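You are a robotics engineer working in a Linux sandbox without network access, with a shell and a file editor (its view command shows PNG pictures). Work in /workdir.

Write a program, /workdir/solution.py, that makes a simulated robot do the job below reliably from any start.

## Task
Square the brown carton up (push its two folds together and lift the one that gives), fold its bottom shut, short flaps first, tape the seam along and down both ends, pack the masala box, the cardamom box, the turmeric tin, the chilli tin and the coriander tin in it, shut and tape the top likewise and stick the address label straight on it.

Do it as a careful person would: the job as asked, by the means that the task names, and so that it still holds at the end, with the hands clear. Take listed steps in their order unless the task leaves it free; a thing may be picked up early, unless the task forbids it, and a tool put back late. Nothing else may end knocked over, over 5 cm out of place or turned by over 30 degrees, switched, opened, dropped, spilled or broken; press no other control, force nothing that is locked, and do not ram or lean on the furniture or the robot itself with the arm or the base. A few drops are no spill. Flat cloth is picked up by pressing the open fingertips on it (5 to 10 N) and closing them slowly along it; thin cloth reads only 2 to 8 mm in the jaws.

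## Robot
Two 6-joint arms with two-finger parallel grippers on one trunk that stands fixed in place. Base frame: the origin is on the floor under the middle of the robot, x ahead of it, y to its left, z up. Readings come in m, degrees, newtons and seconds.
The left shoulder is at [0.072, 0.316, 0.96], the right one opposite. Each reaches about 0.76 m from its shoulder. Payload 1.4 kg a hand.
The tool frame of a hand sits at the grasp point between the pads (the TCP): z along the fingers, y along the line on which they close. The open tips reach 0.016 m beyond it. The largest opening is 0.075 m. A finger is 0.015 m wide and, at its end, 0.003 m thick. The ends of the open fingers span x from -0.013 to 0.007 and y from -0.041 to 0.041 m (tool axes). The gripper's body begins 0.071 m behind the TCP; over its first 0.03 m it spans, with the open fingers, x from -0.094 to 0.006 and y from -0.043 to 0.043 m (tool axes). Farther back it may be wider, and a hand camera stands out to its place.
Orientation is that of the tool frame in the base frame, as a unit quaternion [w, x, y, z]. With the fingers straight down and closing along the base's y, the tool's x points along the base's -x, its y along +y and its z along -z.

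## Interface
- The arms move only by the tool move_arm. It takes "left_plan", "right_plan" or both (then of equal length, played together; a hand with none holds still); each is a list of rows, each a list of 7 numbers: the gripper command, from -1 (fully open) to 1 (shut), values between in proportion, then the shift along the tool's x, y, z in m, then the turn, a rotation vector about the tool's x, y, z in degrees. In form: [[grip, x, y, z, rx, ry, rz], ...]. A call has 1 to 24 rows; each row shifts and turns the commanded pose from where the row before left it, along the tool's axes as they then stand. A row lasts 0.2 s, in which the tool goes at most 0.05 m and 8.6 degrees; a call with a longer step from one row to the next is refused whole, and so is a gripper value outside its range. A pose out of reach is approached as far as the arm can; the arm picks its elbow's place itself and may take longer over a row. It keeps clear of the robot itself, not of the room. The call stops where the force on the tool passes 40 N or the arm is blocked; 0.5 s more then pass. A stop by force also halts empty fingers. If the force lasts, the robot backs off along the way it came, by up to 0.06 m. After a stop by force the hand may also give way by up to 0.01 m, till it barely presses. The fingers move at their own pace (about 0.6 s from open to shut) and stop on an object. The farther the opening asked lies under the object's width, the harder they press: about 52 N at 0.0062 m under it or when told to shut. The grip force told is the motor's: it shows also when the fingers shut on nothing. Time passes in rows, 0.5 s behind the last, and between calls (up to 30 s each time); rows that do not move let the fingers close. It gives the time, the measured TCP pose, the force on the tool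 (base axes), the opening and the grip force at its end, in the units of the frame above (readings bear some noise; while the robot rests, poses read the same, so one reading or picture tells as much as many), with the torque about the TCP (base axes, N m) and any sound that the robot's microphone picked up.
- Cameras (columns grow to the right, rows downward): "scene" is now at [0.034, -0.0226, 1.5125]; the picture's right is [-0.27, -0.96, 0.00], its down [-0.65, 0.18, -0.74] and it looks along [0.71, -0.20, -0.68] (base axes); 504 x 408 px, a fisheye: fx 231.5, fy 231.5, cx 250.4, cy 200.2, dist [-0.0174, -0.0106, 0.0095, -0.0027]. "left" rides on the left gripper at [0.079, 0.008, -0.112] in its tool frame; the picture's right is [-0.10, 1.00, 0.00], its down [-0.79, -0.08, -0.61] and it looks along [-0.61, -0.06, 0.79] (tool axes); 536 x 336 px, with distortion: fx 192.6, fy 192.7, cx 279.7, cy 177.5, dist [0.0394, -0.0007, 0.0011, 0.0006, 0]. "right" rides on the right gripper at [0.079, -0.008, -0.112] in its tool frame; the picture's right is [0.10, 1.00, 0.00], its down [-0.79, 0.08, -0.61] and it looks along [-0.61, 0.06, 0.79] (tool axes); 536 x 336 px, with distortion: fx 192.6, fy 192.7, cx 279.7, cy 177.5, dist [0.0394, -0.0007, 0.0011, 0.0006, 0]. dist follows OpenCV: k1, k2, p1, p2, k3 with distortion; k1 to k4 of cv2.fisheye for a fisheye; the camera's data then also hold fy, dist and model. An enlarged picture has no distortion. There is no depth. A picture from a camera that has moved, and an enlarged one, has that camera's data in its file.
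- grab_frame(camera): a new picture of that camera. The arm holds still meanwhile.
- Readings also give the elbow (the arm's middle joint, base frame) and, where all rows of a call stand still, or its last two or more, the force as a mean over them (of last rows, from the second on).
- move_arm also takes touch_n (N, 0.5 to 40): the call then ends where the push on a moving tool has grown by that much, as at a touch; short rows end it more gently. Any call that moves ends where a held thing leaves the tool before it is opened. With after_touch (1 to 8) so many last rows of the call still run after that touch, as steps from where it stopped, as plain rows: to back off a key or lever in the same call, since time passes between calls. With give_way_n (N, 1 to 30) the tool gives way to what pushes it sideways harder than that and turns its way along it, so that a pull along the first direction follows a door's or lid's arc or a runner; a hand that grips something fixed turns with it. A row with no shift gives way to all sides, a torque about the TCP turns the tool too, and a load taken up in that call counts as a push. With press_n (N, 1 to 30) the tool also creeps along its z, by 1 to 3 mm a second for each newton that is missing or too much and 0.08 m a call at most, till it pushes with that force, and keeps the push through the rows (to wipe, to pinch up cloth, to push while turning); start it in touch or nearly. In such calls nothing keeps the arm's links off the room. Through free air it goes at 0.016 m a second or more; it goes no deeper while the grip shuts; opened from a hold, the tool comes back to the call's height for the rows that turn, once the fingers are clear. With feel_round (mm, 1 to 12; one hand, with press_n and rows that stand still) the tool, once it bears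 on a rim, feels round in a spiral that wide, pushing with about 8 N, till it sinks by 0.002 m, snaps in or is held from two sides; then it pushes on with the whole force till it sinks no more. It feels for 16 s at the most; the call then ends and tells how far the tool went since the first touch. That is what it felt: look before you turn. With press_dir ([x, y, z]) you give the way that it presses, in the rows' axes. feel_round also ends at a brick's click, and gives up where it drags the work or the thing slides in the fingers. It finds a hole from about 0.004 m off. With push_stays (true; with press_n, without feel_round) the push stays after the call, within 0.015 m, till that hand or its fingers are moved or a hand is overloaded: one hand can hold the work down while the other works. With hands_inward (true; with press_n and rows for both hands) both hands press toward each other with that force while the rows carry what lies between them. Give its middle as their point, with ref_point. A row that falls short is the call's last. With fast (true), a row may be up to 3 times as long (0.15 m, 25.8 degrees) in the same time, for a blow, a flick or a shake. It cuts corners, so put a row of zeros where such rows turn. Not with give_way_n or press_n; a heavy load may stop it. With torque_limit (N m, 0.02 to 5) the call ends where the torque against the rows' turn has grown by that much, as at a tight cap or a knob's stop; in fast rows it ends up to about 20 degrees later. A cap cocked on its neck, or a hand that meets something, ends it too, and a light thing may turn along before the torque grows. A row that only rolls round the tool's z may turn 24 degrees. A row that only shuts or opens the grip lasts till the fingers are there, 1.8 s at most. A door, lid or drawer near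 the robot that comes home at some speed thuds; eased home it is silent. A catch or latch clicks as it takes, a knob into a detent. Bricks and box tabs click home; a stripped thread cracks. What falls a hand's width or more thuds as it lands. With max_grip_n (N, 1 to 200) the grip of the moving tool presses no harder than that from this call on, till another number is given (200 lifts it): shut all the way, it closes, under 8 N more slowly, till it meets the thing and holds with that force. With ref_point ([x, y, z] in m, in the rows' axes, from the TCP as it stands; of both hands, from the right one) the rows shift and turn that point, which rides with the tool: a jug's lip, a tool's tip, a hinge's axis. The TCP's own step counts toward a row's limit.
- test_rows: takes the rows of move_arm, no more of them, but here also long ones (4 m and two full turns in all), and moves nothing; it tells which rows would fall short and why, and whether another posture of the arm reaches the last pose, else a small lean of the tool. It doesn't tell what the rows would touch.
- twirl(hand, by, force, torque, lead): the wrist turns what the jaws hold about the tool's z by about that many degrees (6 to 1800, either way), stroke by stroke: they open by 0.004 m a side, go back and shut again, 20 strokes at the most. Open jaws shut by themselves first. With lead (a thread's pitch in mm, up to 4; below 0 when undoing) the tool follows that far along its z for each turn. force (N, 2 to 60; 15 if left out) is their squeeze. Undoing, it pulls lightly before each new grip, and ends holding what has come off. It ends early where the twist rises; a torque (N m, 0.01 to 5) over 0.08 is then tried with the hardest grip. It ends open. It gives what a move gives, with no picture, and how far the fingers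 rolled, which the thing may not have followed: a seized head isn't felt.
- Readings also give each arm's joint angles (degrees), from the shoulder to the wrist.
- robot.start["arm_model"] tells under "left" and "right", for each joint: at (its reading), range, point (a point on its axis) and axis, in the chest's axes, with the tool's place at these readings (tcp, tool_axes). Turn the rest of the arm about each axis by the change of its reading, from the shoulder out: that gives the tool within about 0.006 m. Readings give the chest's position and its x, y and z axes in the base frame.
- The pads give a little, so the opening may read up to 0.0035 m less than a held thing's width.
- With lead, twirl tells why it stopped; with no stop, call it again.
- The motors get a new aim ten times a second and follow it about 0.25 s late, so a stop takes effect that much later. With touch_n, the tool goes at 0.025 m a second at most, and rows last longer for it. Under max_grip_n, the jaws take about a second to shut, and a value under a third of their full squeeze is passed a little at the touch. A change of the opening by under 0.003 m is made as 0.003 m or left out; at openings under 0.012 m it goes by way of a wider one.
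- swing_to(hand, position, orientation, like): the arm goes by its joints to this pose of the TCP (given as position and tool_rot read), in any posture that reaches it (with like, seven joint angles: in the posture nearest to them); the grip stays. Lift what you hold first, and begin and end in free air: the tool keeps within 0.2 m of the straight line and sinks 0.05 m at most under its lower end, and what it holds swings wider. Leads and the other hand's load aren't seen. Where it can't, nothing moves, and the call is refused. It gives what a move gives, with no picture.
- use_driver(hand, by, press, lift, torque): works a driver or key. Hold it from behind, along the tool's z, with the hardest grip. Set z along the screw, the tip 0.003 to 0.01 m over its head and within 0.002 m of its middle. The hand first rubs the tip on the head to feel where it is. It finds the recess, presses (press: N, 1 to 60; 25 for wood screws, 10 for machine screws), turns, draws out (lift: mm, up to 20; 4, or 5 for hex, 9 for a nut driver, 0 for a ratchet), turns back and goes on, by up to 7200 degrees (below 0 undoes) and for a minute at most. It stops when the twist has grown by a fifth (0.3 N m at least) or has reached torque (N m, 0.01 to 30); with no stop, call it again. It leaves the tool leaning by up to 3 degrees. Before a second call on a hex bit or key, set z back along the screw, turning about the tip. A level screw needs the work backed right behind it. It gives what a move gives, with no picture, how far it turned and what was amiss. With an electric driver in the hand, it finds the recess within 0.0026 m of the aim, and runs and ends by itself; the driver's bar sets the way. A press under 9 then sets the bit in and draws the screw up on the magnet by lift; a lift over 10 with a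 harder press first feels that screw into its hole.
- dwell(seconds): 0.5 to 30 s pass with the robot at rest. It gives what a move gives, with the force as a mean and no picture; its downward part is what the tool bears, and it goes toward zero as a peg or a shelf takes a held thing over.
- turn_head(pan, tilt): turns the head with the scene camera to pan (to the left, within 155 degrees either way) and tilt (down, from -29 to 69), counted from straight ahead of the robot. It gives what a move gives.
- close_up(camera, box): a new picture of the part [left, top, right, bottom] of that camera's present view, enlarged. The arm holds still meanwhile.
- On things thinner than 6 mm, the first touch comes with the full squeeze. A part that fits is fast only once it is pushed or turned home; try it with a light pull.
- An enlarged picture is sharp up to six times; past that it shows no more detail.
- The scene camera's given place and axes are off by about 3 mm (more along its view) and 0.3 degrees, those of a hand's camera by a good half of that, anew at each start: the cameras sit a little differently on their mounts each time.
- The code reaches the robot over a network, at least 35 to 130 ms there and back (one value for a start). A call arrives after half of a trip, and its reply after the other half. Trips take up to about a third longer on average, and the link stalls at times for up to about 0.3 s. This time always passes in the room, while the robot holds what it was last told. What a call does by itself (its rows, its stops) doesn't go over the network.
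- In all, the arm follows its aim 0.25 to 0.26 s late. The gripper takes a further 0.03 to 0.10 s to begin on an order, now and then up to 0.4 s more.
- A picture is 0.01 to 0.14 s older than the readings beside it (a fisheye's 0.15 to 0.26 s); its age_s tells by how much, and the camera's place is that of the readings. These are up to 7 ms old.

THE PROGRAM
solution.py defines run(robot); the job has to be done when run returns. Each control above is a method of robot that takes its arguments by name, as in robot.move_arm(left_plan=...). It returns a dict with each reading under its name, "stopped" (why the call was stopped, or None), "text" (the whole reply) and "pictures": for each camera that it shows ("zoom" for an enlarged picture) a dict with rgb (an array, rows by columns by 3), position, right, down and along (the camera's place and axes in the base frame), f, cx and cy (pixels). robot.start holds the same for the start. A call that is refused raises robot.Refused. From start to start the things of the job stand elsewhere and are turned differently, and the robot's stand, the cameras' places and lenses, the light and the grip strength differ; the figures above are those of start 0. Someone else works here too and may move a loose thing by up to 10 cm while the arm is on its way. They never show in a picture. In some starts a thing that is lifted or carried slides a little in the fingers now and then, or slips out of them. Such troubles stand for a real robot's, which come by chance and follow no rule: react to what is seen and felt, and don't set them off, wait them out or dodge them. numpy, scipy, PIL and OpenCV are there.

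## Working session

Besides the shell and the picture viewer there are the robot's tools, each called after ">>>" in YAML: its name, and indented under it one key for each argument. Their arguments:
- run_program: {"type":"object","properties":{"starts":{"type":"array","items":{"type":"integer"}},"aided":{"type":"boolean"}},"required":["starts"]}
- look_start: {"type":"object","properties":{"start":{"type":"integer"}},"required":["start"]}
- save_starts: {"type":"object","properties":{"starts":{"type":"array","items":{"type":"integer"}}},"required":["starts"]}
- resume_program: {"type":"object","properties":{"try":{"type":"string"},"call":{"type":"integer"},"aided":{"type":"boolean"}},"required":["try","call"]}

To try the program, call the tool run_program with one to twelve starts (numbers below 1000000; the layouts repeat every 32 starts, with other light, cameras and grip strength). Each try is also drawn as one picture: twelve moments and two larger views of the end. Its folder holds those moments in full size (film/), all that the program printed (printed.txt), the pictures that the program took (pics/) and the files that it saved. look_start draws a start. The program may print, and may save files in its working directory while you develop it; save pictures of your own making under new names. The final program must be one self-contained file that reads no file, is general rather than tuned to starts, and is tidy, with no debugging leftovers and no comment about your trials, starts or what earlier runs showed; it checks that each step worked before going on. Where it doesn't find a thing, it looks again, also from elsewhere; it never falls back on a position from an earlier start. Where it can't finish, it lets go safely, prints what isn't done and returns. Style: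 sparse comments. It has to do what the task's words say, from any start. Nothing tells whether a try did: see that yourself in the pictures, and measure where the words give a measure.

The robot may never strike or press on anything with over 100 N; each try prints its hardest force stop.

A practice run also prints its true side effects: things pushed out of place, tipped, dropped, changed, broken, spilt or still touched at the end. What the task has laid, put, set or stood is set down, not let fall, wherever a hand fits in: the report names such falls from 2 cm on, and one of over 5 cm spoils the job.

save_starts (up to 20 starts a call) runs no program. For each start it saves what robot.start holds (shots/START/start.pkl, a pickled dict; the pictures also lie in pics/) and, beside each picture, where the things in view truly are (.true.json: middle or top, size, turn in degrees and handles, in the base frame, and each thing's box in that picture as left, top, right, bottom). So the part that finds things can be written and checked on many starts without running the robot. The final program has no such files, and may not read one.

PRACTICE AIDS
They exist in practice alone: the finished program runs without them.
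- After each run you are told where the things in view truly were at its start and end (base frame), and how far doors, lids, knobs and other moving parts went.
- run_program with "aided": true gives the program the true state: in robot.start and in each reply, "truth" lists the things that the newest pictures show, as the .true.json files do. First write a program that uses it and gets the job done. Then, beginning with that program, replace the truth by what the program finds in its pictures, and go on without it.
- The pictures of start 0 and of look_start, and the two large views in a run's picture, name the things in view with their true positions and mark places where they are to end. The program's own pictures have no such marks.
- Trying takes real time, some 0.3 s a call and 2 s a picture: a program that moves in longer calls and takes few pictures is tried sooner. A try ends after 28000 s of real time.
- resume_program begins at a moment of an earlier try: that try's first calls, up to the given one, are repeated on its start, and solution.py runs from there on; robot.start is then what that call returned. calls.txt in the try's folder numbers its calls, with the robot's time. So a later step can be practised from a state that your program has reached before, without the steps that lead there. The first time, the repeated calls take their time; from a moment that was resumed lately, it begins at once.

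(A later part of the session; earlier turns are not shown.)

```bash
/workdir/lg 067
```

```text
#### /workdir/runs/067_start34
table 0.281 [-0.596 0.796] [ 0.724 -0.136 0.296] [ 0.4 -0.5 -3.9 0.4 -3.3 1.8]
seen chilli tin [0.515 0.56 0. ] err [3. 6.] -83.0 
seen flat [ 0.459 0.08 -29.203]
== survey @8 t=13 cpu=2
seen flat [ 0.459 0.08 -29.312]
hover masala box 0 -65 12 0
UPSET the masala box has been moved
hover coriander tin 0 -5 1 0
 grip l t33 [0.548 0.387 0.767] e [ 3 1 -1] F [0 0 2] gap 52.0
 put l t41 [0.433 0.497 0.767] e [2 2 5] F [-2 -1 4] gap 52.0
hover masala box 0 -2 3 2
 grip l t48 [0.382 0.368 0.766] e [ 1 1 -2] F [-1 0 2] gap 46.6
 put l t54 [0.329 0.542 0.768] e [3 2 1] F [-1 0 4] gap 46.6
 drawn l t80 [0.323 0.223 0.765] e [9 6 1] F [ 5 1 17] gap 0.0
 drawn r t80 [0.381 0.033 0.769] e [-21 -10 6] F [-8 -6 11] gap 0.0
seen flat [0.381 0.142 1.922] err [-1. -0.] 0.9 None
deep dict_values([(-0.001134650201830345), (0.0007002882860123183)])
 touch l t116 [0.373 0.343 0.752] e [0 5 4] F [ 0 11 9] gap 0.0
 touch r t116 [ 0.388 -0.044 0.757] e [ -9 -33 1] F [ -4 -15 2] gap 0.0
 squeezed l t122 [0.373 0.342 0.753] e [ 6 33 -27] F [-2 23 6] gap 0.0
 squeezed r t122 [ 0.398 -0.033 0.784] e [-11 -76 -33] F [ 7 -19 2] gap 0.0
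 truth: bbf=0 bc [0.386, 0.226, 0.742] -87.0 tilt 0 bw=167 lbf=0 ltf=0 lw=13 rbf=0 rtf=0 rw=13
 truth: bbf=0 bc [0.382, 0.226, 0.742] -89.0 tilt 0 bw=133 lbf=0 ltf=0 lw=47 rbf=0 rtf=0 rw=47
seen tube [ 0.383 0.153 1.747 31.725] err [-0. 2.] 0.7 None
hover coriander tin 0 3 5 0
 grip l t152 [0.432 0.5 0.766] e [ 2 2 -2] F [0 0 2] gap 52.4
 put l t156 [0.43 0.509 0.767] e [-1 -1 2] F [ 0 -1 0] gap 52.4
 hooked l t177 [0.375 0.354 0.751] e [-4 -4 11] F [-1 10 12] gap 0.0
 hooked r t177 [0.383 0.163 0.908] e [ 7 15 18] F [-3 -4 7] gap 41.1
 truth: bbf=0 bc [0.381, 0.233, 0.744] -88.0 tilt 1 bw=73 lbf=0 ltf=0 lw=107 rbf=0 rtf=0 rw=107
 [t=178.6] left hand out of reach, approached as far as the arm can: row 6 (row 6: joint 4 at its end (1 is at the shoulder); short by 0.033 m and 0.0 degrees)
UPSET overbend left hand out of reach, approached as far as the arm can
seen tube [ 0.353 0.242 -11.953 60.1 ] err [ -6. -11.] 0.0 54.7
hover masala box 0 0 6 0
 grip l t202 [0.327 0.541 0.766] e [ 1 1 -2] F [1 2 2] gap 46.6
 put l t207 [0.322 0.583 0.768] e [-4 -2 4] F [0 0 5] gap 46.6
hover coriander tin 0 3 1 0
 grip l t214 [0.427 0.512 0.768] e [-2 -1 0] F [ 0 -1 2] gap 52.4
 put l t222 [0.324 0.688 0.77 ] e [-2 -2 3] F [ 3 5 10] gap 52.4
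 [t=228.7] left hand out of reach, approached as far as the arm can: row 18 (row 18: joint 4 at its end (1 is at the shoulder); short by 0.024 m and 7.0 degrees)
UPSET overbend left hand out of reach, approached as far as the arm can
seen tube [ 0.349 0.236 -11.778 62.463] err [-10. -18.] 0.2 54.7
 [t=238.5] left hand out of reach, approached as far as the arm can: row 13 (row 13: joint 4 at its end (1 is at the shoulder); short by 0.032 m and 7.0 degrees)
UPSET overbend left hand out of reach, approached as far as the arm can
seen tube [ 0.355 0.244 -11.828 59.575] err [ -5. -10.] 0.2 54.7
hover chilli tin 16 -1 0 0
 grip l t254 [0.517 0.559 0.773] e [2 1 5] F [-4 -2 1] gap 52.4
 put l t259 [0.449 0.584 0.772] e [ 3 -1 8] F [-3 -2 10] gap 52.4
 [t=266.0] left hand out of reach, approached as far as the arm can: row 17 (row 17: joint 4 at its end (1 is at the shoulder); short by 0.01 m and 3.0 degrees)
UPSET overbend left hand out of reach, approached as far as the arm can
seen tube [ 0.345 0.228 -11.778 65.35 ] err [-14. -26.] 0.2 54.7
FAILED square the carton does not stay square
 truth: bbf=0 fbf=0 lbf=0 lw=55
#### /workdir/runs/067_start41
table 0.193 [-0.696 0.7 ] [ 0.64 -0.284 0.164] [-0.7 1.3 -1.8 -1.9 -4.6 2.4]
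seen flat [ 0.386 0.003 30.219] err [-0. 1.] 0.2 None
== survey @8 t=14 cpu=1
seen flat [ 0.386 0.003 30.219] err [-0. 1.] 0.2 None
hover chilli tin 0 -2 3 0
 grip l t23 [0.392 0.302 0.77 ] e [1 0 2] F [-1 0 1] gap 52.4
 put l t28 [0.387 0.405 0.769] e [-1 0 4] F [-2 0 8] gap 52.4
hover cardamom box 0 1 -1 -1
 grip l t40 [0.511 0.264 0.768] e [-2 1 0] F [-4 0 2] gap 46.9
 put l t46 [0.504 0.419 0.769] e [-4 -1 6] F [-1 1 4] gap 46.9
hover masala box 0 1 -4 1
 grip l t56 [0.561 0.136 0.77 ] e [ 2 -2 2] F [-4 1 1] gap 46.9
 put l t65 [0.462 0.525 0.768] e [-1 0 3] F [-7 -3 4] gap 46.9
 drawn l t85 [0.384 0.138 0.764] e [-19 -3 5] F [-7 0 12] gap 0.0
 drawn r t85 [ 0.334 -0.042 0.769] e [10 -3 3] F [ 3 -3 10] gap 0.0
seen flat [0.387 0.037 2.125] err [1. 1.] 1.1 None
deep dict_values([(0.0002653497981697228), (0.0011002882860121632)])
 touch l t121 [0.376 0.236 0.751] e [-1 2 4] F [ 0 13 10] gap 0.0
 touch r t121 [ 0.39 -0.146 0.756] e [-11 -25 2] F [-4 -9 8] gap 0.0
 squeezed l t126 [0.373 0.233 0.753] e [ 1 23 -21] F [-3 21 9] gap 0.0
 squeezed r t126 [ 0.399 -0.139 0.781] e [ -7 -67 -26] F [ 6 -20 1] gap 0.0
 truth: bbf=0 bc [0.386, 0.114, 0.742] -87.0 tilt 0 btf=0 bw=169 fbf=0 lbf=0 ltf=0 lw=11
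 truth: bbf=0 bc [0.39, 0.114, 0.742] -90.0 tilt 0 btf=0 bw=133 fbf=0 ftf=0 lbf=0 ltf=0 lw=47
seen tube [ 0.392 0.042 0.775 33.425] err [0. 3.] -0.2 None
 hooked l t162 [0.384 0.244 0.75 ] e [-5 -2 9] F [ 0 9 16] gap 0.0
 hooked r t162 [0.388 0.05 0.9 ] e [2 9 6] F [-4 -4 4] gap 42.8
 truth: bbf=0 bc [0.391, 0.122, 0.743] -88.0 tilt 1 btf=0 bw=76 lbf=0 ltf=0 lw=104 rbf=0 rtf=0
 over r t172 [0.381 0.111 0.859] e [-1 9 15] F [-3 -8 16] gap 42.3
 truth: bbf=0 bc [0.388, 0.119, 0.742] -89.0 tilt 0 btf=0 bw=45 fbf=0 ftf=0 lw=135 rbf=0 rtf=0
seen tube [ 0.391 0.04 1.825 84.425]
== square @87 t=182 cpu=6
parking [ 0.3 -0.21 -40. ] 3.6
gun hover (array([ 2., -1., 0.]), (-0.4))
 gun r t194 [ 0.301 -0.301 0.768] e [-3 1 2] F [-3 0 2] gap 21.8
 laid r t202 [ 0.221 -0.173 0.768] e [-3 -4 3] F [-3 0 13] gap 21.8
== park_gun @103 t=207 cpu=7
seen tube [ 0.391 0.042 1.775 83.638] err [0. 0.] -0.2 None
 TIGHT route right [ 0.032 -0.031 -0.031] swing_up
 flap r t227 [0.281 0.109 0.91 ] e [ 5 2 19] F [-1 -2 5] gap 2.9
 [t=232.9] right hand out of reach, approached as far as the arm can: row 7 (row 7: joint 4 at its end (1 is at the shoulder); short by 0.003 m and 2.0 degrees)
FAILED stand_tube right hand out of reach, approached as far as the arm can
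 truth: bbf=-3 bc [0.397, 0.084, 0.866] -174.0 tilt 63 btf=0 bw=104 fbf=1 lbf=0 lw=76 rbf=0 rw=76
#### /workdir/runs/067_start53
table 0.193 [-0.596 0.792] [ 0.657 -0.036 0.408] [-4.9 -0.4 -0.2 -2.2 -1.6 -0.6]
seen coriander tin [0.248 0.612 0. ] err [1. 6.] 8.0 
seen flat [ 0.448 0.064 77.141] err [0. 0.] 0.1 None
== survey @8 t=13 cpu=1
seen flat [ 0.449 0.064 77.031] err [1. 0.] 0.0 None
hover cardamom box 0 4 4 -4
 grip l t21 [0.334 0.392 0.768] e [-1 0 0] F [-2 -1 1] gap 47.4
 put l t28 [0.295 0.465 0.768] e [-3 0 3] F [-1 0 6] gap 47.1
hover turmeric tin 0 2 3 0
 grip l t37 [0.499 0.342 0.767] e [-2 0 -1] F [-2 0 1] gap 52.1
 put l t43 [0.434 0.511 0.768] e [1 1 6] F [0 1 2] gap 52.1
 drawn l t68 [0.39 0.243 0.765] e [-23 -3 5] F [-3 0 11] gap 0.0
 drawn r t68 [0.326 0.06 0.77 ] e [ 9 -8 6] F [ 6 -2 16] gap 0.0
seen flat [ 0.393 0.142 41.891] err [1. 0.] 0.9 None
 drawn l t104 [0.411 0.231 0.764] e [-8 -8 5] F [-3 -2 13] gap 0.0
 drawn r t104 [0.331 0.054 0.77 ] e [ 16 -10 4] F [ 7 -2 16] gap 0.0
seen flat [ 0.4 0.127 -0.328] err [0. 0.] 0.7 None
 drawn l t139 [0.348 0.234 0.765] e [ 8 -10 2] F [ 5 -4 10] gap 0.0
 drawn r t139 [0.356 0.044 0.771] e [ 6 -8 5] F [ 5 -1 11] gap 0.0
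seen flat [0.385 0.138 2.031] err [1. 0.] 1.0 None
deep dict_values([(0.003965349798169648), (0.0003002882860121403)])
 touch l t174 [0.378 0.336 0.746] e [0 2 4] F [0 9 8] gap 0.0
 touch r t174 [ 0.386 -0.042 0.757] e [-15 -27 2] F [ 1 -4 7] gap 0.0
 squeezed l t181 [0.378 0.334 0.747] e [ 7 32 -27] F [-3 21 6] gap 0.0
 squeezed r t181 [ 0.397 -0.031 0.78 ] e [-16 -78 -37] F [ 6 -18 1] gap 0.0
 truth: bbf=0 bc [0.383, 0.216, 0.742] -86.0 tilt 0 bw=171 lbf=0 ltf=0 lw=9 rbf=0 rtf=0
 truth: bbf=0 bc [0.386, 0.214, 0.742] -88.0 tilt 0 btf=0 bw=134 lbf=0 ltf=0 lw=46 rbf=0 rtf=0
seen tube [ 0.39 0.142 2.381 31.312] err [2. 3.] 0.4 None
 hooked l t222 [0.379 0.342 0.746] e [-5 -4 10] F [ 0 8 11] gap 0.0
 hooked r t222 [0.389 0.153 0.907] e [ 7 16 18] F [-3 -4 8] gap 42.8
 truth: bc [0.385, 0.218, 0.743] -86.0 tilt 1 btf=0 bw=77 lbf=0 ltf=0 lw=103 rbf=0 rtf=0 rw=103
 [t=223.2] left hand out of reach, approached as far as the arm can: row 6 (row 6: joint 4 at its end (1 is at the shoulder); short by 0.021 m and 0.0 degrees)
UPSET overbend left hand out of reach, approached as far as the arm can
seen tube [ 0.392 0.145 3.506 53.05 ] err [3. 2.] 0.5 None
 hooked l t257 [0.374 0.348 0.745] e [-7 -2 9] F [-2 9 14] gap 0.0
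 hooked r t257 [0.389 0.162 0.904] e [ 4 22 15] F [ 0 0 11] gap 42.5
 truth: bc [0.386, 0.225, 0.743] -86.0 tilt 1 btf=0 bw=74 lbf=0 ltf=0 lw=106 rbf=0 rtf=0 rw=106
 [t=259.2] left hand out of reach, approached as far as the arm can: row 6 (row 6: joint 4 at its end (1 is at the shoulder); short by 0.02 m and 0.0 degrees)
UPSET overbend left hand out of reach, approached as far as the arm can
seen tube [ 0.39 0.173 4.106 56.575] err [2. 3.] 0.1 None
hover turmeric tin 0 3 5 0
 grip l t282 [0.433 0.515 0.769] e [1 2 1] F [0 0 2] gap 52.1
 put l t287 [0.404 0.528 0.769] e [1 3 5] F [1 0 4] gap 52.1
hover cardamom box 0 1 3 -4
 grip l t296 [0.298 0.467 0.768] e [1 1 0] F [1 1 0] gap 46.8
 put l t299 [0.276 0.493 0.768] e [-7 -2 4] F [ 0 -1 5] gap 46.8
 [t=307.1] right hand out of reach, approached as far as the arm can: row 2 (row 2: joint 4 at its end (1 is at the shoulder); short by 0.008 m and 1.0 degrees)
UPSET overbend right hand out of reach, approached as far as the arm can
seen tube [ 0.39 0.172 3.931 56.425] err [2. 3.] -0.1 None
 hooked l t335 [0.371 0.37 0.746] e [-7 -7 10] F [-3 4 9] gap 0.0
 hooked r t335 [0.386 0.181 0.906] e [ 8 21 23] F [ 2 3 11] gap 43.1
 truth: bc [0.383, 0.246, 0.743] -85.0 tilt 1 btf=0 bw=75 lbf=0 ltf=0 lw=105 rbf=0 rtf=0 rw=105
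 [t=336.6] left hand out of reach, approached as far as the arm can: row 5 (row 5: joint 4 at its end (1 is at the shoulder); short by 0.009 m and 0.0 degrees)
UPSET overbend left hand out of reach, approached as far as the arm can
seen tube [ 0.385 0.196 3.906 56.425] err [2. 3.] -0.1 57.8
FAILED square the carton does not stay square
 truth: bc [0.378, 0.267, 0.742] -86.0 tilt 0 lbf=0 lw=58
```

```bash
cd /workdir/dev; ls; wc -l *.py; cat base.py
```

```text
base.py
dbg.py
e1.py
job.py
lay.py
mk.sh
off.py
offsee.py
old
see.py
t24.py
t25.py
t26.py
  376 base.py
  102 dbg.py
    2 e1.py
  614 job.py
   27 lay.py
   10 off.py
    9 offsee.py
  241 see.py
   14 t24.py
    6 t25.py
   23 t26.py
 1424 total
from contextlib import suppress
from functools import lru_cache

import numpy as np
import cv2
from scipy.spatial.transform import Rotation as Rot
from scipy.optimize import least_squares

TABLE = 0.74
X, Y, Z = np.eye(3)
SWEEP = np.array([1.0, 1.0, 0.8, 0.5, 0.5, 0.3])
STIFFNESS = np.array([350.0, 350.0, 350.0, 10.0, 11.0, 10.0])


def vec(*a):
    return np.array(a, float)


def unit(v):
    v = np.asarray(v, float)
    return v / np.linalg.norm(v)


def rot(axis, deg):
    return Rot.from_rotvec(unit(axis) * np.radians(deg)).as_matrix()


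def turn_between(Ra, Rb):
    return Rot.from_matrix(Ra.T @ Rb).as_rotvec(degrees=True)


def tool(z, x):
    """Tool frame with the fingers along z and the camera on the side of x."""
    z = unit(z)
    x = unit(np.asarray(x, float) - z * np.dot(x, z))
    return np.column_stack([x, np.cross(z, x), z])


def down(yaw=0.0):
    return rot(Z, yaw) @ tool(-Z, -X)


def wrap(a, period=360.0):
    return (a + period / 2) % period - period / 2


def heading(v):
    return np.degrees(np.arctan2(v[1], v[0]))


def sincos(deg):
    return np.sin(np.radians(deg)), np.cos(np.radians(deg))


def yawed(deg):
    s, c = sincos(deg)
    return np.array([[c, -s, 0], [s, c, 0], [0, 0, 1.0]])


def lifted(p, z):
    return vec(p[0], p[1], z)


class Chain:
    def __init__(self, model, chest, side):
        used = [0, 1, 3, 4, 5, 6]
        self.side = side
        self.at = np.radians(np.array(model['at'])[used])
        self.limits = np.radians(np.array(model['range'])[used])
        self.points = np.array(model['point'])[used] + chest
        self.axes = np.array([unit(a) for a in np.array(model['axis'])[used]])
        self.cross = [np.cross(np.eye(3), a) for a in self.axes]
        self.tcp = np.array(model['tcp']) + chest
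        self.R = Rot.from_matrix(np.array(model['tool_axes']).T).as_matrix()
        self.level = [v[0] for v in self.fk(np.radians([[0, 0, 90, 0, 90, 0]]))]
        self.base = lifted(self.level[2][0], 0)

    def fk(self, Q):
        """Tool positions and orientations, and the joints' points and axes, for rows of joint angles."""
        R, t, P, A = np.tile(np.eye(3), (len(Q), 1, 1)), np.zeros((len(Q), 3)), [], []
        for i in range(6):
            P.append(R @ self.points[i] + t)
            A.append(R @ self.axes[i])
            a, K = (Q[:, i] - self.at[i])[:, None, None], self.cross[i]
            R = R @ (np.eye(3) + np.sin(a) * K + (1 - np.cos(a)) * (K @ K))
            t = P[-1] - R @ self.points[i]
        return R @ self.tcp + t, R @ self.R, np.stack(P, 1), np.stack(A, 1)

    def ik(self, p, R):
        """Joint angles for one or many poses, and their margin in degrees to the limits (below 0: out of reach)."""
        tcp, flat, (_, shoulder, elbow, knuckle, wrist, _), _ = self.level
        wrist, fore, upper = lifted(wrist, knuckle[2]), knuckle - elbow, elbow[2] - shoulder[2]
        M = R @ flat.T
        w = p + M @ (wrist - tcp) - self.base
        swing = np.arctan2(w[..., 1], w[..., 0])
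        c, s = np.cos(swing), np.sin(swing)
        aside = M[..., 1, :] * c[..., None] - M[..., 0, :] * s[..., None]
        pitch = np.arctan2(-M[..., 2, 0], M[..., 0, 0] * c + M[..., 1, 0] * s)
        link, long = wrist[0] - knuckle[0], np.hypot(fore[0], fore[2])
        out = np.hypot(w[..., 0], w[..., 1]) - link * np.cos(pitch) - shoulder[0] + self.base[0]
        up = w[..., 2] + link * np.sin(pitch) - shoulder[2]
        bend = np.arccos(np.clip((out ** 2 + up ** 2 - upper ** 2 - long ** 2) / (2 * upper * long), -1, 1))
        q2 = np.arctan2(out, up) - np.arctan2(long * np.sin(bend), upper + long * np.cos(bend))
        q3 = bend + np.arctan2(fore[2], fore[0])
        q = np.stack([-self.side * swing, q2, q3, pitch - q2 - q3 + np.pi / 2, np.pi / 2 + self.side * np.arcsin(np.clip(aside[..., 0], -1, 1)),
                      self.side * np.arctan2(aside[..., 2], aside[..., 1])], -1)
        margin = np.minimum(q - self.limits[:, 0], self.limits[:, 1] - q).min(-1)
        return q, np.degrees(np.minimum(margin, 0.5 * bend - 0.12))


class Arm:
    def __init__(self, name, start):
        self.name = name
        self.side = 1 if name == 'left' else -1
        self.chain = Chain(start['arm_model'][name], np.array(start['chest position']), self.side)
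        self.let_go()
        self.read(start)
        self.resync()
        self.grip = 1.0 if self.squeeze > 5 else opening(self.gap)

    def read(self, r):
        n = self.name
        w, x, y, z = r[n + '_tool_rot']
        self.p = np.array(r[n + '_position'])
        self.R = Rot.from_quat([x, y, z, w]).as_matrix()
        self.q = np.radians(np.array(r[n + '_joint angles'])[[0, 1, 3, 4, 5, 6]])
        self.force = np.array(r.get(n + '_mean force', r[n + '_contact_force']))
        self.torque = np.array(r[n + '_wrist_torque'])
        self.gap = r[n + '_finger_gap']
        self.squeeze = r[n + '_gripper_force']

    @property
    def tip(self):
        return self.p + 0.016 * self.R[:, 2]

    def let_go(self):
        self.load, self.source = np.zeros((0, 4)), None

    def resync(self):
        self.cp, self.cR = self.sent = self.p, self.R
        self.trim, self.twist = np.zeros(3), np.eye(3)

    def balls(self, Q, gap, loaded=True):
        """Centres and radii of balls that cover arm, hand and load, for rows of joint angles."""
        p, R, P, _ = self.chain.fk(np.atleast_2d(Q))
        hand = np.vstack([hand_spheres(gap), self.load[:None if loaded else 0]])
        joints = (p + R @ vec(-0.044, 0, -0.185), P[:, 3], P[:, 2], P[:, 1])
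        links = [np.linspace(a, b, n, axis=1) for a, b, n in zip(joints, joints[1:], (3, 7, 7))]
        centres = np.concatenate([p[:, None] + hand[:, :3] @ R.transpose(0, 2, 1)] + links, axis=1)
        return centres, np.r_[hand[:, 3], np.full(17, 0.038)]

    def loaded(self, p, R, *pushes):
        """The command under which the soft arm rests at p, R while it exerts each (force, at point)."""
        q = self.chain.ik(p, R)[0][None]
        p0, _, P, A = (v[0] for v in self.chain.fk(q))
        tau = sum(np.cross(A, at - P) @ force for force, at in pushes)
        p1, R1, _, _ = self.chain.fk(q + tau / STIFFNESS)
        return p + p1[0] - p0, R1[0]

    def margin(self, p, R):
        return self.chain.ik(p, R)[1]

    def leant(self, p, R, margin=5):
        """R with the fingers leant outward as far as the arm needs to reach p."""
        axis = np.cross(p - self.chain.base, Z)
        return next((Q for Q in (rot(axis, a) @ R for a in range(0, 70, 3)) if self.margin(p, Q) > margin), R)


def opening(gap):
    return float(np.clip(1 - 2 * gap / 0.075, -1, 1))


class Upset(Exception):
    """A step went wrong in a way that another try may mend."""


class Body:
    def __init__(self, robot):
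        self.robot = robot
        self.L, self.R = Arm('left', robot.start), Arm('right', robot.start)
        self.last = robot.start
        self.heard = []
        self.blocks = {'table': [(vec(0.7, 0, TABLE - 0.1), np.eye(3), vec(1.0, 2.0, 0.2))],
                       'trunk': [(vec(0.0, 0, 1.1), np.eye(3), vec(0.14, 0.12, 1.0)), (vec(0.04, 0, 0.875), np.eye(3), vec(0.232, 0.824, 0.03))]}
        self.dice = np.random.default_rng(0)

    def take(self, r):
        if 'left_position' in r:
            self.L.read(r)
            self.R.read(r)
            self.last = r
            self.heard += str(r.get('heard', '')).split(', ')
        return r

    def move(self, paths, step=0.035, turn=7.5, rest=0, strict=True, **options):
        """Plays waypoints (position, orientation, grip) of one or both arms in step. Tells why it stopped, if it did."""
        rows = {a: [] for a in paths}
        wanted = {a: (a.cp, a.cR, a.grip) for a in paths}
        now = {a: (*a.sent, a.grip) for a in paths}
        for k in range(max(len(w) for w in paths.values())):
            goal = {}
            for a, way in paths.items():
                w = list(way[min(k, len(way) - 1)]) + [None, None]
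                p, R, g = wanted[a] = tuple(wanted[a][i] if w[i] is None else w[i] for i in range(3))
                goal[a] = (p + a.trim, a.twist @ R, g)
            n = max(1, *(int(np.ceil(max(np.linalg.norm(goal[a][0] - now[a][0]) / step,
                                         np.linalg.norm(turn_between(now[a][1], goal[a][1])) / turn) - 1e-6))
                         for a in paths))
            for a in paths:
                (p0, R0, _), (p1, R1, g) = now[a], goal[a]
                d = turn_between(R0, R1) / n
                for i in range(n):
                    Ri = R0 @ Rot.from_rotvec(d * i, degrees=True).as_matrix()
                    rows[a].append([float(v) for v in (g, *(Ri.T @ (p1 - p0) / n), *d)])
            now = goal
        for a in paths:
            rows[a] += [[float(now[a][2])] + [0.0] * 6] * rest
        total = len(next(iter(rows.values())))
        size = int(np.ceil(total / np.ceil(total / 24)))
        for i in range(0, total, size):
            r = self.take(self.robot.move_arm(**{a.name + '_plan': rows[a][i:i + size] for a in paths}, **options))
            why = r['stopped'] or next((k for k in r if 'out of reach' in k), None)
            if why:
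                for a in paths:
                    a.resync()
                    a.grip = rows[a][i][0]
                    if 'left the tool' in why and (a.name + ' hand' in why or len(paths) == 1):
                        a.let_go()
                if strict or 'left the tool' in why:
                    raise Upset(why)
                return why
        for a in paths:
            a.cp, a.cR, a.grip = np.array(wanted[a][0]), np.array(wanted[a][1]), wanted[a][2]
            a.sent = now[a][:2]
        return None

    def settle(self, *arms, pose=None, within=0.002):
        """Trims the commands till the soft arms read the wanted poses."""
        for _ in range(3):
            off = {a: pose or (a.cp, a.cR) for a in arms}
            off = {a: (p, R) for a, (p, R) in off.items()
                   if np.linalg.norm(p - a.p) > within or np.linalg.norm(turn_between(a.R, R)) > 1.2}
            if not off:
                return
            for a, (p, R) in off.items():
                a.trim = a.trim + p - a.p
                a.twist = a.twist @ R @ a.R.T
            self.move({a: [(None,)] for a in off}, rest=1)

    def feel(self, poses, way, start=0.008, most=0.014):
        """Moves the hands in small steps along way till each bears on something. Tells how far beyond its pose that is."""
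        self.move({a: [(p - start * way, *more)] for a, (p, *more) in poses.items()}, step=0.014)
        going = list(poses)
        for depth in np.arange(0.005 - start, most + 0.003, 0.005):
            before = {a: a.p for a in going}
            self.move({a: [(poses[a][0] + depth * way,)] for a in going}, rest=1)
            going = [a for a in going if (a.p - before[a]) @ way > 0.0022]
            if not going:
                break
        return {a: (a.p - poses[a][0]) @ way for a in poses}

    def other(self, arm):
        return self.R if arm is self.L else self.L

    def room(self, arm, Q, gap, beside=None, ignore=()):
        """How far the arm stays from the things and from the other arm, for rows of joint angles."""
        c, r = arm.balls(Q, gap)
        blocks = [k for name, ks in self.blocks.items() if name not in ignore for k in ks]
        least = np.min([(outside(c, *k) - r).min(1) for k in blocks], axis=0)
        other = self.other(arm)
        c2, r2 = other.balls(other.q if beside is None else beside, other.gap)
        d = (c ** 2).sum(2)[:, :, None] + (c2 ** 2).sum(2)[:, None] - 2 * c @ c2.transpose(0, 2, 1)
        return np.minimum(least, (np.sqrt(np.maximum(d, 0)) - r[:, None] - r2).min((1, 2)))

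    def route(self, arm, goal, gap, wide=0.028):
        """Joint corners of a short way to the goal that keeps off everything known."""
        ends = np.array([arm.q, goal])
        tight = self.room(arm, ends, gap) - 0.004
        tips = arm.chain.fk(ends)[0]

        def lack(way):
            Q = np.vstack([np.linspace(a, b, 2 + int(np.abs(b - a).max() / 0.07)) for a, b in zip(way, way[1:])])
            near = np.linalg.norm(arm.chain.fk(Q)[0][:, None] - tips, axis=2)
            return (np.minimum(wide, (tight + 0.2 * near).min(1)) - self.room(arm, Q, gap)).max()

        def cost(way):
            return 400 * max(lack(way), 0) + sum(np.linalg.norm((b - a) * SWEEP) for a, b in zip(way, way[1:]))

        if lack(ends) <= 0:
            return ends
        low, high = (arm.chain.limits + vec(0.12, -0.12)).T
        lifts = [np.radians([0, -a, -e, 0, 0, 0]) for a in (0, 10, 25) for e in (0, 15, 30)]
        ways = [np.array([ends[0], *np.clip(ends + d, low, high), ends[1]]) for d in lifts]
        best, way = min(((cost(w), w) for w in ways), key=lambda cw: cw[0])
        for k in range(400):
            if k >= 40 and k % 20 == 0 and lack(way) <= 0.001:
                break
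            trial = way.copy()
            moved = self.dice.choice([[1, 0], [0, 1], [1, 1]])[:, None] * self.dice.normal(0, self.dice.choice([0.05, 0.15, 0.4]), 6)
            trial[1:3] = np.clip(trial[1:3] + moved, low, high)
            c = cost(trial)
            if c < best:
                best, way = c, trial
        return way

    def travel(self, goals, **options):
        """Takes arms through free air to poses (position, orientation and grip, if that changes)."""
        for a, (p, R, *grip) in goals.items():
            q = a.chain.ik(p, R)[0]
            gap = max(a.gap, 0.0375 * (1 - grip[0])) if grip else a.gap
            way = self.route(a, q, gap)
            Q = np.vstack([np.linspace(u, v, 2 + int(np.abs(v - u).max() / 0.17))[1:] for u, v in zip(way, way[1:])])
            a.trim, a.twist = np.zeros(3), np.eye(3)
            poses = list(zip(*a.chain.fk(Q)[:2]))[:-1] + [(p, R)]
            self.move({a: [(*w, *grip) for w in poses]}, **{'step': 0.045, 'turn': 8.4, **options})

    def go(self, arm, p=None, R=None, grip=None, **options):
        return self.move({arm: [(p, R, grip)]}, **options)


class View:
    def __init__(self, pic):
        self.rgb = np.asarray(pic['rgb'])
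        self.o = np.array(pic['position'], float)
        self.R = Rot.from_matrix(np.column_stack([pic['right'], pic['down'], pic['along']])).as_matrix()
        self.K = np.array([[pic['f'], 0, pic['cx']], [0, pic.get('fy', pic['f']), pic['cy']], [0, 0, 1.0]])
        self.fisheye = pic.get('model') == 'fisheye'
        self.dist = np.array(pic.get('dist', np.zeros(5)), float)

    def project(self, points):
        c = (np.asarray(points, float) - self.o) @ self.R
        flat = c.reshape(-1, 3)
        k = self.dist
        if self.fisheye:
            r = np.hypot(flat[:, 0], flat[:, 1]) + 1e-12
            t = np.arctan2(r, flat[:, 2])
            s = t * (1 + k[0] * t ** 2 + k[1] * t ** 4 + k[2] * t ** 6 + k[3] * t ** 8) / r
            u, v = flat[:, 0] * s, flat[:, 1] * s
        else:
            x, y = (flat[:, :2] / np.maximum(flat[:, 2:], 1e-3)).T
            r2 = np.minimum(x * x + y * y, 9.0)
            s = 1 + k[0] * r2 + k[1] * r2 ** 2
            u = x * s + 2 * k[2] * x * y + k[3] * (r2 + 2 * x * x)
            v = y * s + k[2] * (r2 + 2 * y * y) + 2 * k[3] * x * y
        uv = np.stack([u * self.K[0, 0] + self.K[0, 2], v * self.K[1, 1] + self.K[1, 2]], -1)
        return uv.reshape(c.shape[:-1] + (2,))

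    def rays(self, uv):
        uv = np.asarray(uv, float)
        undo = cv2.fisheye.undistortPoints if self.fisheye else cv2.undistortPoints
        n = undo(uv.reshape(-1, 1, 2), self.K, self.dist).reshape(-1, 2)
        return (np.c_[n, np.ones(len(n))] @ self.R.T).reshape(uv.shape[:-1] + (3,))

    def on_plane(self, uv, z):
        d = self.rays(uv)
        return self.o + d * (z - self.o[2]) / d[..., 2:]


@lru_cache(64)
def hand_spheres(gap):
    """Rows of x, y, z, radius in the tool frame."""
    s = []
    for z, thick in ((0.013, 0.003), (0.004, 0.006), (-0.008, 0.009), (-0.022, 0.013), (-0.038, 0.019), (-0.055, 0.026)):
        r, back = thick / 2, -0.005 - 1.26 * (0.015 - z)
        for x in np.linspace(0.006 - r, back + r, 2 + int(-back / 0.015)):
            s += [(x, side * (gap / 2 + r), z, r) for side in (-1, 1)]
    s += [(x, y, -0.083, 0.012) for x in np.linspace(-0.085, -0.006, 6) for y in np.linspace(-0.035, 0.035, 5)]
    s += [(-0.044, 0, z, 0.032) for z in (-0.115, -0.14, -0.165)]
    s += [(0.08, 0, -0.125, 0.019), (0.055, 0, -0.13, 0.013), (0.03, 0, -0.13, 0.013), (0.005, 0, -0.13, 0.013)]
    return np.array(s)


def outside(points, middle, axes, size):
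    """Signed distance of points from a block."""
    d = np.abs((points - middle) @ axes) - np.asarray(size) / 2
    return np.linalg.norm(np.maximum(d, 0), axis=-1) + np.minimum(d.max(-1), 0)
```

```bash
cd /workdir/dev; cat see.py
```

```text
LENGTH, WIDTH, HEIGHT, FLAP = 0.22, 0.15, 0.101, 0.076
BLUE = vec(86, 103, 117)
PACKET, TIN = vec(0.085, 0.048, 0.036), vec(0.054, 0.054, 0.041)
GOODS = {'masala box': (PACKET, 13, 29, 0.47), 'cardamom box': (PACKET, 155, 192, 0.37), 'turmeric tin': (TIN, 39, 56, 0.56),
         'chilli tin': (TIN, -14, 12, 0.48), 'coriander tin': (TIN, 66, 125, 0.3)}
LABEL = vec(0.114, 0.076, 0.0)
LABEL_Z = TABLE + 0.075
CORNERS = np.array([[i, j, k] for i in (-0.5, 0.5) for j in (-0.5, 0.5) for k in (-0.5, 0.5)])
RING = np.array([[np.cos(a) / 2, np.sin(a) / 2, k] for a in np.linspace(0, 2 * np.pi, 20, endpoint=False) for k in (-0.5, 0.5)])


def placed(parts, pose, z=TABLE):
    """Point sets of a thing's convex parts, taken from its own frame to the pose x, y, yaw."""
    return [p @ yawed(pose[2]).T + (pose[0], pose[1], z) for p in parts]


class Picture(View):
    """A view whose colours are balanced on the table's blue."""

    def __init__(self, pic, blue=None, mount=np.zeros(6)):
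        super().__init__(pic)
        self.o, self.R = self.o + mount[:3], Rot.from_rotvec(mount[3:]).as_matrix() @ self.R
        self.blue = self.table_colour() if blue is None else blue
        rgb = (cv2.GaussianBlur(self.rgb, (0, 0), 0.7) * (BLUE / self.blue)).astype(np.float32)
        self.hue, self.sat, self.val = cv2.split(cv2.cvtColor(rgb / 255, cv2.COLOR_RGB2HSV))
        r, g, b = cv2.split(np.log(rgb + 4))
        self.warm = r - b
        tint = np.log(BLUE + 4)
        off = np.hypot(r - b - tint[0] + tint[2], 1.5 * (g - b - tint[1] + tint[2]))
        self.table = (np.clip(1.9 - off / 0.11, 0, 1) * (self.val > 0.14)).astype(np.float32)
        self.free = np.ones(self.val.shape, np.float32)

    def cover(self, centres, radii):
        """Leaves out of all fits what these balls hide."""
        for c, r in zip(centres, radii):
            if (c - self.o) @ self.R[:, 2] > 0.02:
                rim = self.project(c + 2 * r * (RING[::2] * (1, 1, 0)) @ tool(c - self.o, self.R[:, 1]).T)
                cv2.fillConvexPoly(self.free, np.clip(rim, -5000, 5000).astype(np.int32), 0)

    def table_colour(self):
        h, w = self.rgb.shape[:2]
        u = self.project([(x, y, TABLE) for x in np.arange(0.33, 0.86, 0.01) for y in np.arange(-0.58, 0.62, 0.01)
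                          if (vec(x, y, TABLE) - self.o) @ self.R[:, 2] > 0.05]).astype(int)
        u = u[(u >= 0).all(1) & (u < (w, h)).all(1)]
        seen = cv2.blur(self.rgb, (3, 3))[u[:, 1], u[:, 0]] + 1.0
        seen = seen[seen[:, 1] > 0.7 * np.median(seen[:, 1])]
        cold = seen[:, 2] / seen[:, 0]
        return np.median(seen[cold > 0.9 * np.percentile(cold, 80)], 0)

    def coloured(self, low, high, sat):
        return ((self.hue - low) % 360 < high - low) & (self.sat > sat) & (self.val > 0.13)

    def card(self):
        """Speaks for cardboard (1) or for bare table (-1) at each pixel."""
        return (np.clip(self.warm / 0.12 - 1, 0, 1) * self.coloured(18, 65, 0.1) - self.table).astype(np.float32)

    def mask(self, parts):
        mask = np.zeros(self.rgb.shape[:2], np.uint8)
        for part in parts:
            cv2.fillConvexPoly(mask, cv2.convexHull(np.clip(self.project(part) * 16, -1e5, 1e5).astype(np.int32)), 1, shift=4)
        return mask

    def share(self, score, parts):
        return cv2.mean(score.astype(np.float32), self.mask(parts) & (self.free > 0))[0]

    def fit(self, score, shape, guesses, steps, rounds=5):
        """The parameters whose outline takes in the most score."""
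        score = score.astype(np.float32) * self.free

        def gain(x):
            mask = self.mask(shape(x))
            return cv2.mean(score, mask)[0] * cv2.countNonZero(mask)

        best, x = max(((gain(g), np.array(g, float)) for g in guesses), key=lambda k: k[0])
        moves = np.diag(steps)[np.array(steps) > 0]
        moves = [*moves, *(0.7 * (a + s * b) for i, a in enumerate(moves[:4]) for b in moves[:i] for s in (-1, 1))]
        for size in 0.5 ** np.arange(rounds):
            for _ in range(12):
                before = best
                for d in (s * size * m for m in moves for s in (-1, 1)):
                    if (g := gain(x + d)) > best:
                        best, x = g, x + d
                if best == before:
                    break
        return x

    def blobs(self, mask, z, join=5):
        """Area in square metres and place of each patch of the mask, if it lies level at height z; the largest first."""
        grown = cv2.dilate(mask.astype(np.uint8), np.ones((join, join), np.uint8))
        count, index = cv2.connectedComponents(grown)
        found = []
        for k in np.flatnonzero(np.bincount(index[mask], minlength=count) > 12):
            uv = np.argwhere((index == k) & mask)[:, ::-1]
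            p = self.on_plane(uv.mean(0), z)
            if self.rays(uv.mean(0))[2] < 0:
                d = p - self.o
                found.append((len(uv) * (d @ self.R[:, 2]) ** 3 / self.K[0, 0] ** 2 / -d[2], p))
        return sorted(found, key=lambda k: -k[0])


PLATE = (0.156, -0.0745, 0.412, -0.409, 0.89)


def find_mount(pic):
    """The head camera's error in place and turn, from the edges of the robot's own base plate."""
    front, back, left, right, z = PLATE
    marks = [((x, y, z), d) for x, d in ((front, X), (back, -X)) for y in np.linspace(-0.39, 0.39, 36) if x > 0 or abs(y) > 0.12]
    marks += [((x, y, z), d) for y, d in ((left, Y), (right, -Y)) for x in np.linspace(-0.066, 0.148, 28)]
    at, out = (np.array(m) for m in zip(*(m for m in marks if pic.free[tuple(pic.project(m[0]).astype(int)[::-1])])))
    k = np.arange(-0.022, 0.0221, 0.0005)
    uv = pic.project(at[:, None] + k[:, None] * out[:, None]).astype(np.float32)
    line = cv2.remap(pic.rgb.astype(np.float32).sum(2), uv, None, cv2.INTER_LINEAR)
    rise = np.clip(line[:, 12:] - line[:, :-12], 0.01, None) ** 4
    rays = at + out * (rise @ k[6:-6] / rise.sum(1))[:, None] - pic.o

    def misses(m):
        d, o = Rot.from_rotvec(m[3:]).apply(rays), pic.o + m[:3]
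        off = ((o + d * (z - o[2]) / d[:, 2:] - at) * out).sum(1) / 0.0008
        return np.r_[np.sign(off) * np.sqrt(np.log1p(off ** 2)), m / (0.003, 0.003, 0.004, 0.004, 0.004, 0.004)]

    return least_squares(misses, np.zeros(6), x_scale=0.003).x


def find_table(pic):
    """The table's front edge, its right and left ends, and the foot of the card that stands on it."""
    xs, ys = np.arange(0.1, 1.2, 0.004), np.arange(-1.0, 1.0, 0.004)
    uv = pic.project(np.stack([*np.meshgrid(xs, ys, indexing='ij'), np.full((len(xs), len(ys)), TABLE)], -1))
    top = cv2.remap((pic.table * (pic.val > 0.25)).astype(np.float32), uv.astype(np.float32), None, cv2.INTER_LINEAR) > 0.5
    index = cv2.connectedComponents(cv2.morphologyEx(top.astype(np.uint8), cv2.MORPH_OPEN, np.ones((3, 3), np.uint8)))[1]
    top = index == np.bincount(index[index > 0]).argmax()
    front, back = xs[top.sum(1) > 70][[0, -1]]
    right, left = ys[top.sum(0) > 50][[0, -1]]
    seen_to = (top * xs[:, None]).max(0)
    hidden = (seen_to < back - 0.08) & (ys > right + 0.1) & (ys < left - 0.1)
    if hidden.sum() < 20:
        return front + 0.005, right, left, (back, 0.0, 0.01)
    foot = np.percentile(seen_to[hidden], 40)
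    return front + 0.005, right, left, (foot, *ys[hidden & (seen_to < foot + 0.045)][[0, -1]])


def goods_shape(name, pose):
    size = GOODS[name][0]
    return placed([(RING if size is TIN else CORNERS) * size], pose, TABLE + size[2] / 2)


def find_goods(pic, name, where):
    """Pose of a packet or tin that stands on the table at a place that where accepts."""
    size, *colour = GOODS[name]
    own = pic.coloured(*colour)
    score = np.where(own, 2, 0.7 * (pic.val > 0.3) - 1.4 * pic.table - 0.8 * (pic.card() > 0.5))
    found = []
    for area, p in pic.blobs(own, TABLE + 0.025, 9)[:6]:
        if 0.0002 < area < 0.009 and where(p):
            guesses = [(*p[:2], a) for a in (range(0, 180, 15) if size is PACKET else [0])]
            pose = pic.fit(score, lambda x: goods_shape(name, x), guesses, (0.008, 0.008, 10 * (size is PACKET)))
            found.append((pic.share(score, goods_shape(name, pose)), pose))
    fits, pose = max(found, key=lambda k: k[0], default=(0, None))
    return pose if fits > 0.45 else None


GUN_RED = [RING * (0.072, 0.072, 0.002) + (0.037, 0.0085, 0.056), CORNERS * (0.118, 0.023, 0.022) + (-0.0927, -0.0178, 0.029)]
GUN_ROLL = [RING * (0.11, 0.11, 0.048) + (0.037, 0.0085, 0.029)]


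def find_gun(pic, where, guesses=None):
    red, roll = pic.coloured(-14, 14, 0.5), pic.coloured(20, 48, 0.58)
    score = red - 0.5 * pic.table - 0.5 * roll
    guesses = guesses or [(*(p - yawed(a) @ part.mean(0))[:2], a) for area, p in pic.blobs(red, TABLE + 0.05)[:4] if area > 0.001 and where(p)
                          for part in GUN_RED for a in range(0, 360, 8)]
    if guesses:
        pose = pic.fit(score, lambda x: placed(GUN_RED, x), guesses, (0.008, 0.008, 4))
        if pic.share(score, placed(GUN_RED, pose)) > 0.4:
            return pose


def find_label(pic, where):
    """Pose of the label on its feeder; the yaw points from its free end into the feeder."""
    white = (pic.val > 0.5) & (pic.sat < 0.2)
    dark = (pic.val < 0.32) & (pic.sat < 0.3)
    score = cv2.morphologyEx(white.astype(np.uint8), cv2.MORPH_CLOSE, np.ones((5, 5), np.uint8)) * 1.5 - 0.5
    guesses = [(*p[:2], a) for area, p in pic.blobs(white, LABEL_Z) if 0.003 < area < 0.012 and where(p) for a in range(0, 180, 10)]
    if guesses:
        pose = pic.fit(score, lambda x: placed([CORNERS * LABEL], x, LABEL_Z), guesses, (0.006, 0.006, 4))
        if pic.share(score, placed([CORNERS * LABEL], pose, LABEL_Z)) > 0.5:
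            ends = [pic.share(dark, placed([CORNERS * (0.02, 0.1, 0) + s * 0.072 * X], pose, LABEL_Z)) for s in (1, -1)]
            return vec(*pose[:2], wrap(pose[2] + 180 * (ends[1] > ends[0] + 0.2 or pose[2] > 90 and ends[0] < ends[1] + 0.2)))


FLAT = [CORNERS * (HEIGHT + 2 * FLAP, LENGTH + WIDTH - 0.002, 0.004) + 0.006 * Z]


def find_flat(pic, where):
    """Pose of the flat carton; with yaw 0 the fold that lifts is on the right."""
    score = pic.card() - 1.5 * pic.coloured(0, 60, 0.62)
    guesses = [(*p[:2], a) for area, p in pic.blobs(score > 0.5, TABLE) if area > 0.03 and where(p) for a in range(-90, 90, 10)]
    if guesses:
        pose = pic.fit(score, lambda x: placed(FLAT, x), guesses, (0.016, 0.016, 5), 6)
        slots = [min(pic.share(pic.val, placed([CORNERS * (0.05, 0.003, 0) + (x, y, 0.01)], pose)) for y in s * np.arange(0.023, 0.048, 0.002))
                 for s in (1, -1) for x in (-0.09, 0.09)]
        if pic.share(score, placed(FLAT, pose)) > 0.4:
            return vec(*pose[:2], wrap(pose[2] + 180 * (sum(slots[2:]) < 0.85 * sum(slots[:2]))))


def tube_shape(pose):
    """The carton on its long wall, with the short walls raised by pose[3]; x, y and yaw are those that it had when flat."""
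    s, c = sincos(pose[3])
    ends = ((LENGTH + WIDTH) / 2, (WIDTH - LENGTH) / 2)
    return placed([np.array([(x, y - up * WIDTH * c + 0.0015 * np.sign(y), up * (WIDTH * s + 0.004))
                             for x in (-HEIGHT / 2 - FLAP, HEIGHT / 2 + FLAP) for y in ends for up in (0, 1)])], pose)


def carton_places(pic, score, z, near):
    return [p for area, p in pic.blobs(score * pic.free > 0.5, z)[:2] if area > 0.01 and np.linalg.norm(p[:2] - near[:2]) < 0.3]


def find_tube(pic, near):
    score = pic.card() - 1.5 * pic.coloured(0, 60, 0.62)
    places = [near, *(p + d * Y for p in carton_places(pic, score, TABLE + 0.05, near) for d in (-0.06, -0.03, 0))]
    guesses = [(*p[:2], near[2] + turn, a) for p in places for turn in (-10, 0, 10) for a in range(2, 100, 14)]
    pose = pic.fit(score, lambda x: tube_shape((*x[:3], min(x[3], 100))), guesses, (0.012, 0.012, 4, 6))
    return pose if pic.share(score, tube_shape(pose)) > 0.5 else None


def box_shape(pose, rim):
    """The standing carton; pose[3:] tells how far its flaps lean in: the short ones, then the long ones, each left one first."""
    half = vec(LENGTH / 2 + 0.002, WIDTH / 2 + 0.002, 0)
    parts = [CORNERS * (2 * half + (rim - TABLE) * Z) + (rim - TABLE) / 2 * Z]
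    for angle, out in zip(pose[3:], (X, -X, -Y, Y)):
        s, c = sincos(min(angle, 90))
        parts.append(np.array([half * (out + k * np.cross(Z, out)) + (rim - TABLE) * Z + r * (c * Z - s * out) for k in (-0.98, 0.98) for r in (0, FLAP)]))
    return placed(parts, pose)


def find_box(pic, near, rim, flaps):
    score = pic.card() - 1.5 * pic.coloured(-20, 18, 0.5)
    places = [near, *carton_places(pic, score, (rim + TABLE) / 2 + 0.02, near)]
    guesses = [(*p[:2], near[2] + turn, *flaps) for p in places for turn in range(-45, 46, 15)]
    pose = pic.fit(score, lambda x: box_shape(x, rim), guesses, (0.012, 0.012, 5, *(12 * (a < 90) for a in flaps)))
    return pose if pic.share(score, box_shape(pose, rim)) > 0.5 else None
```

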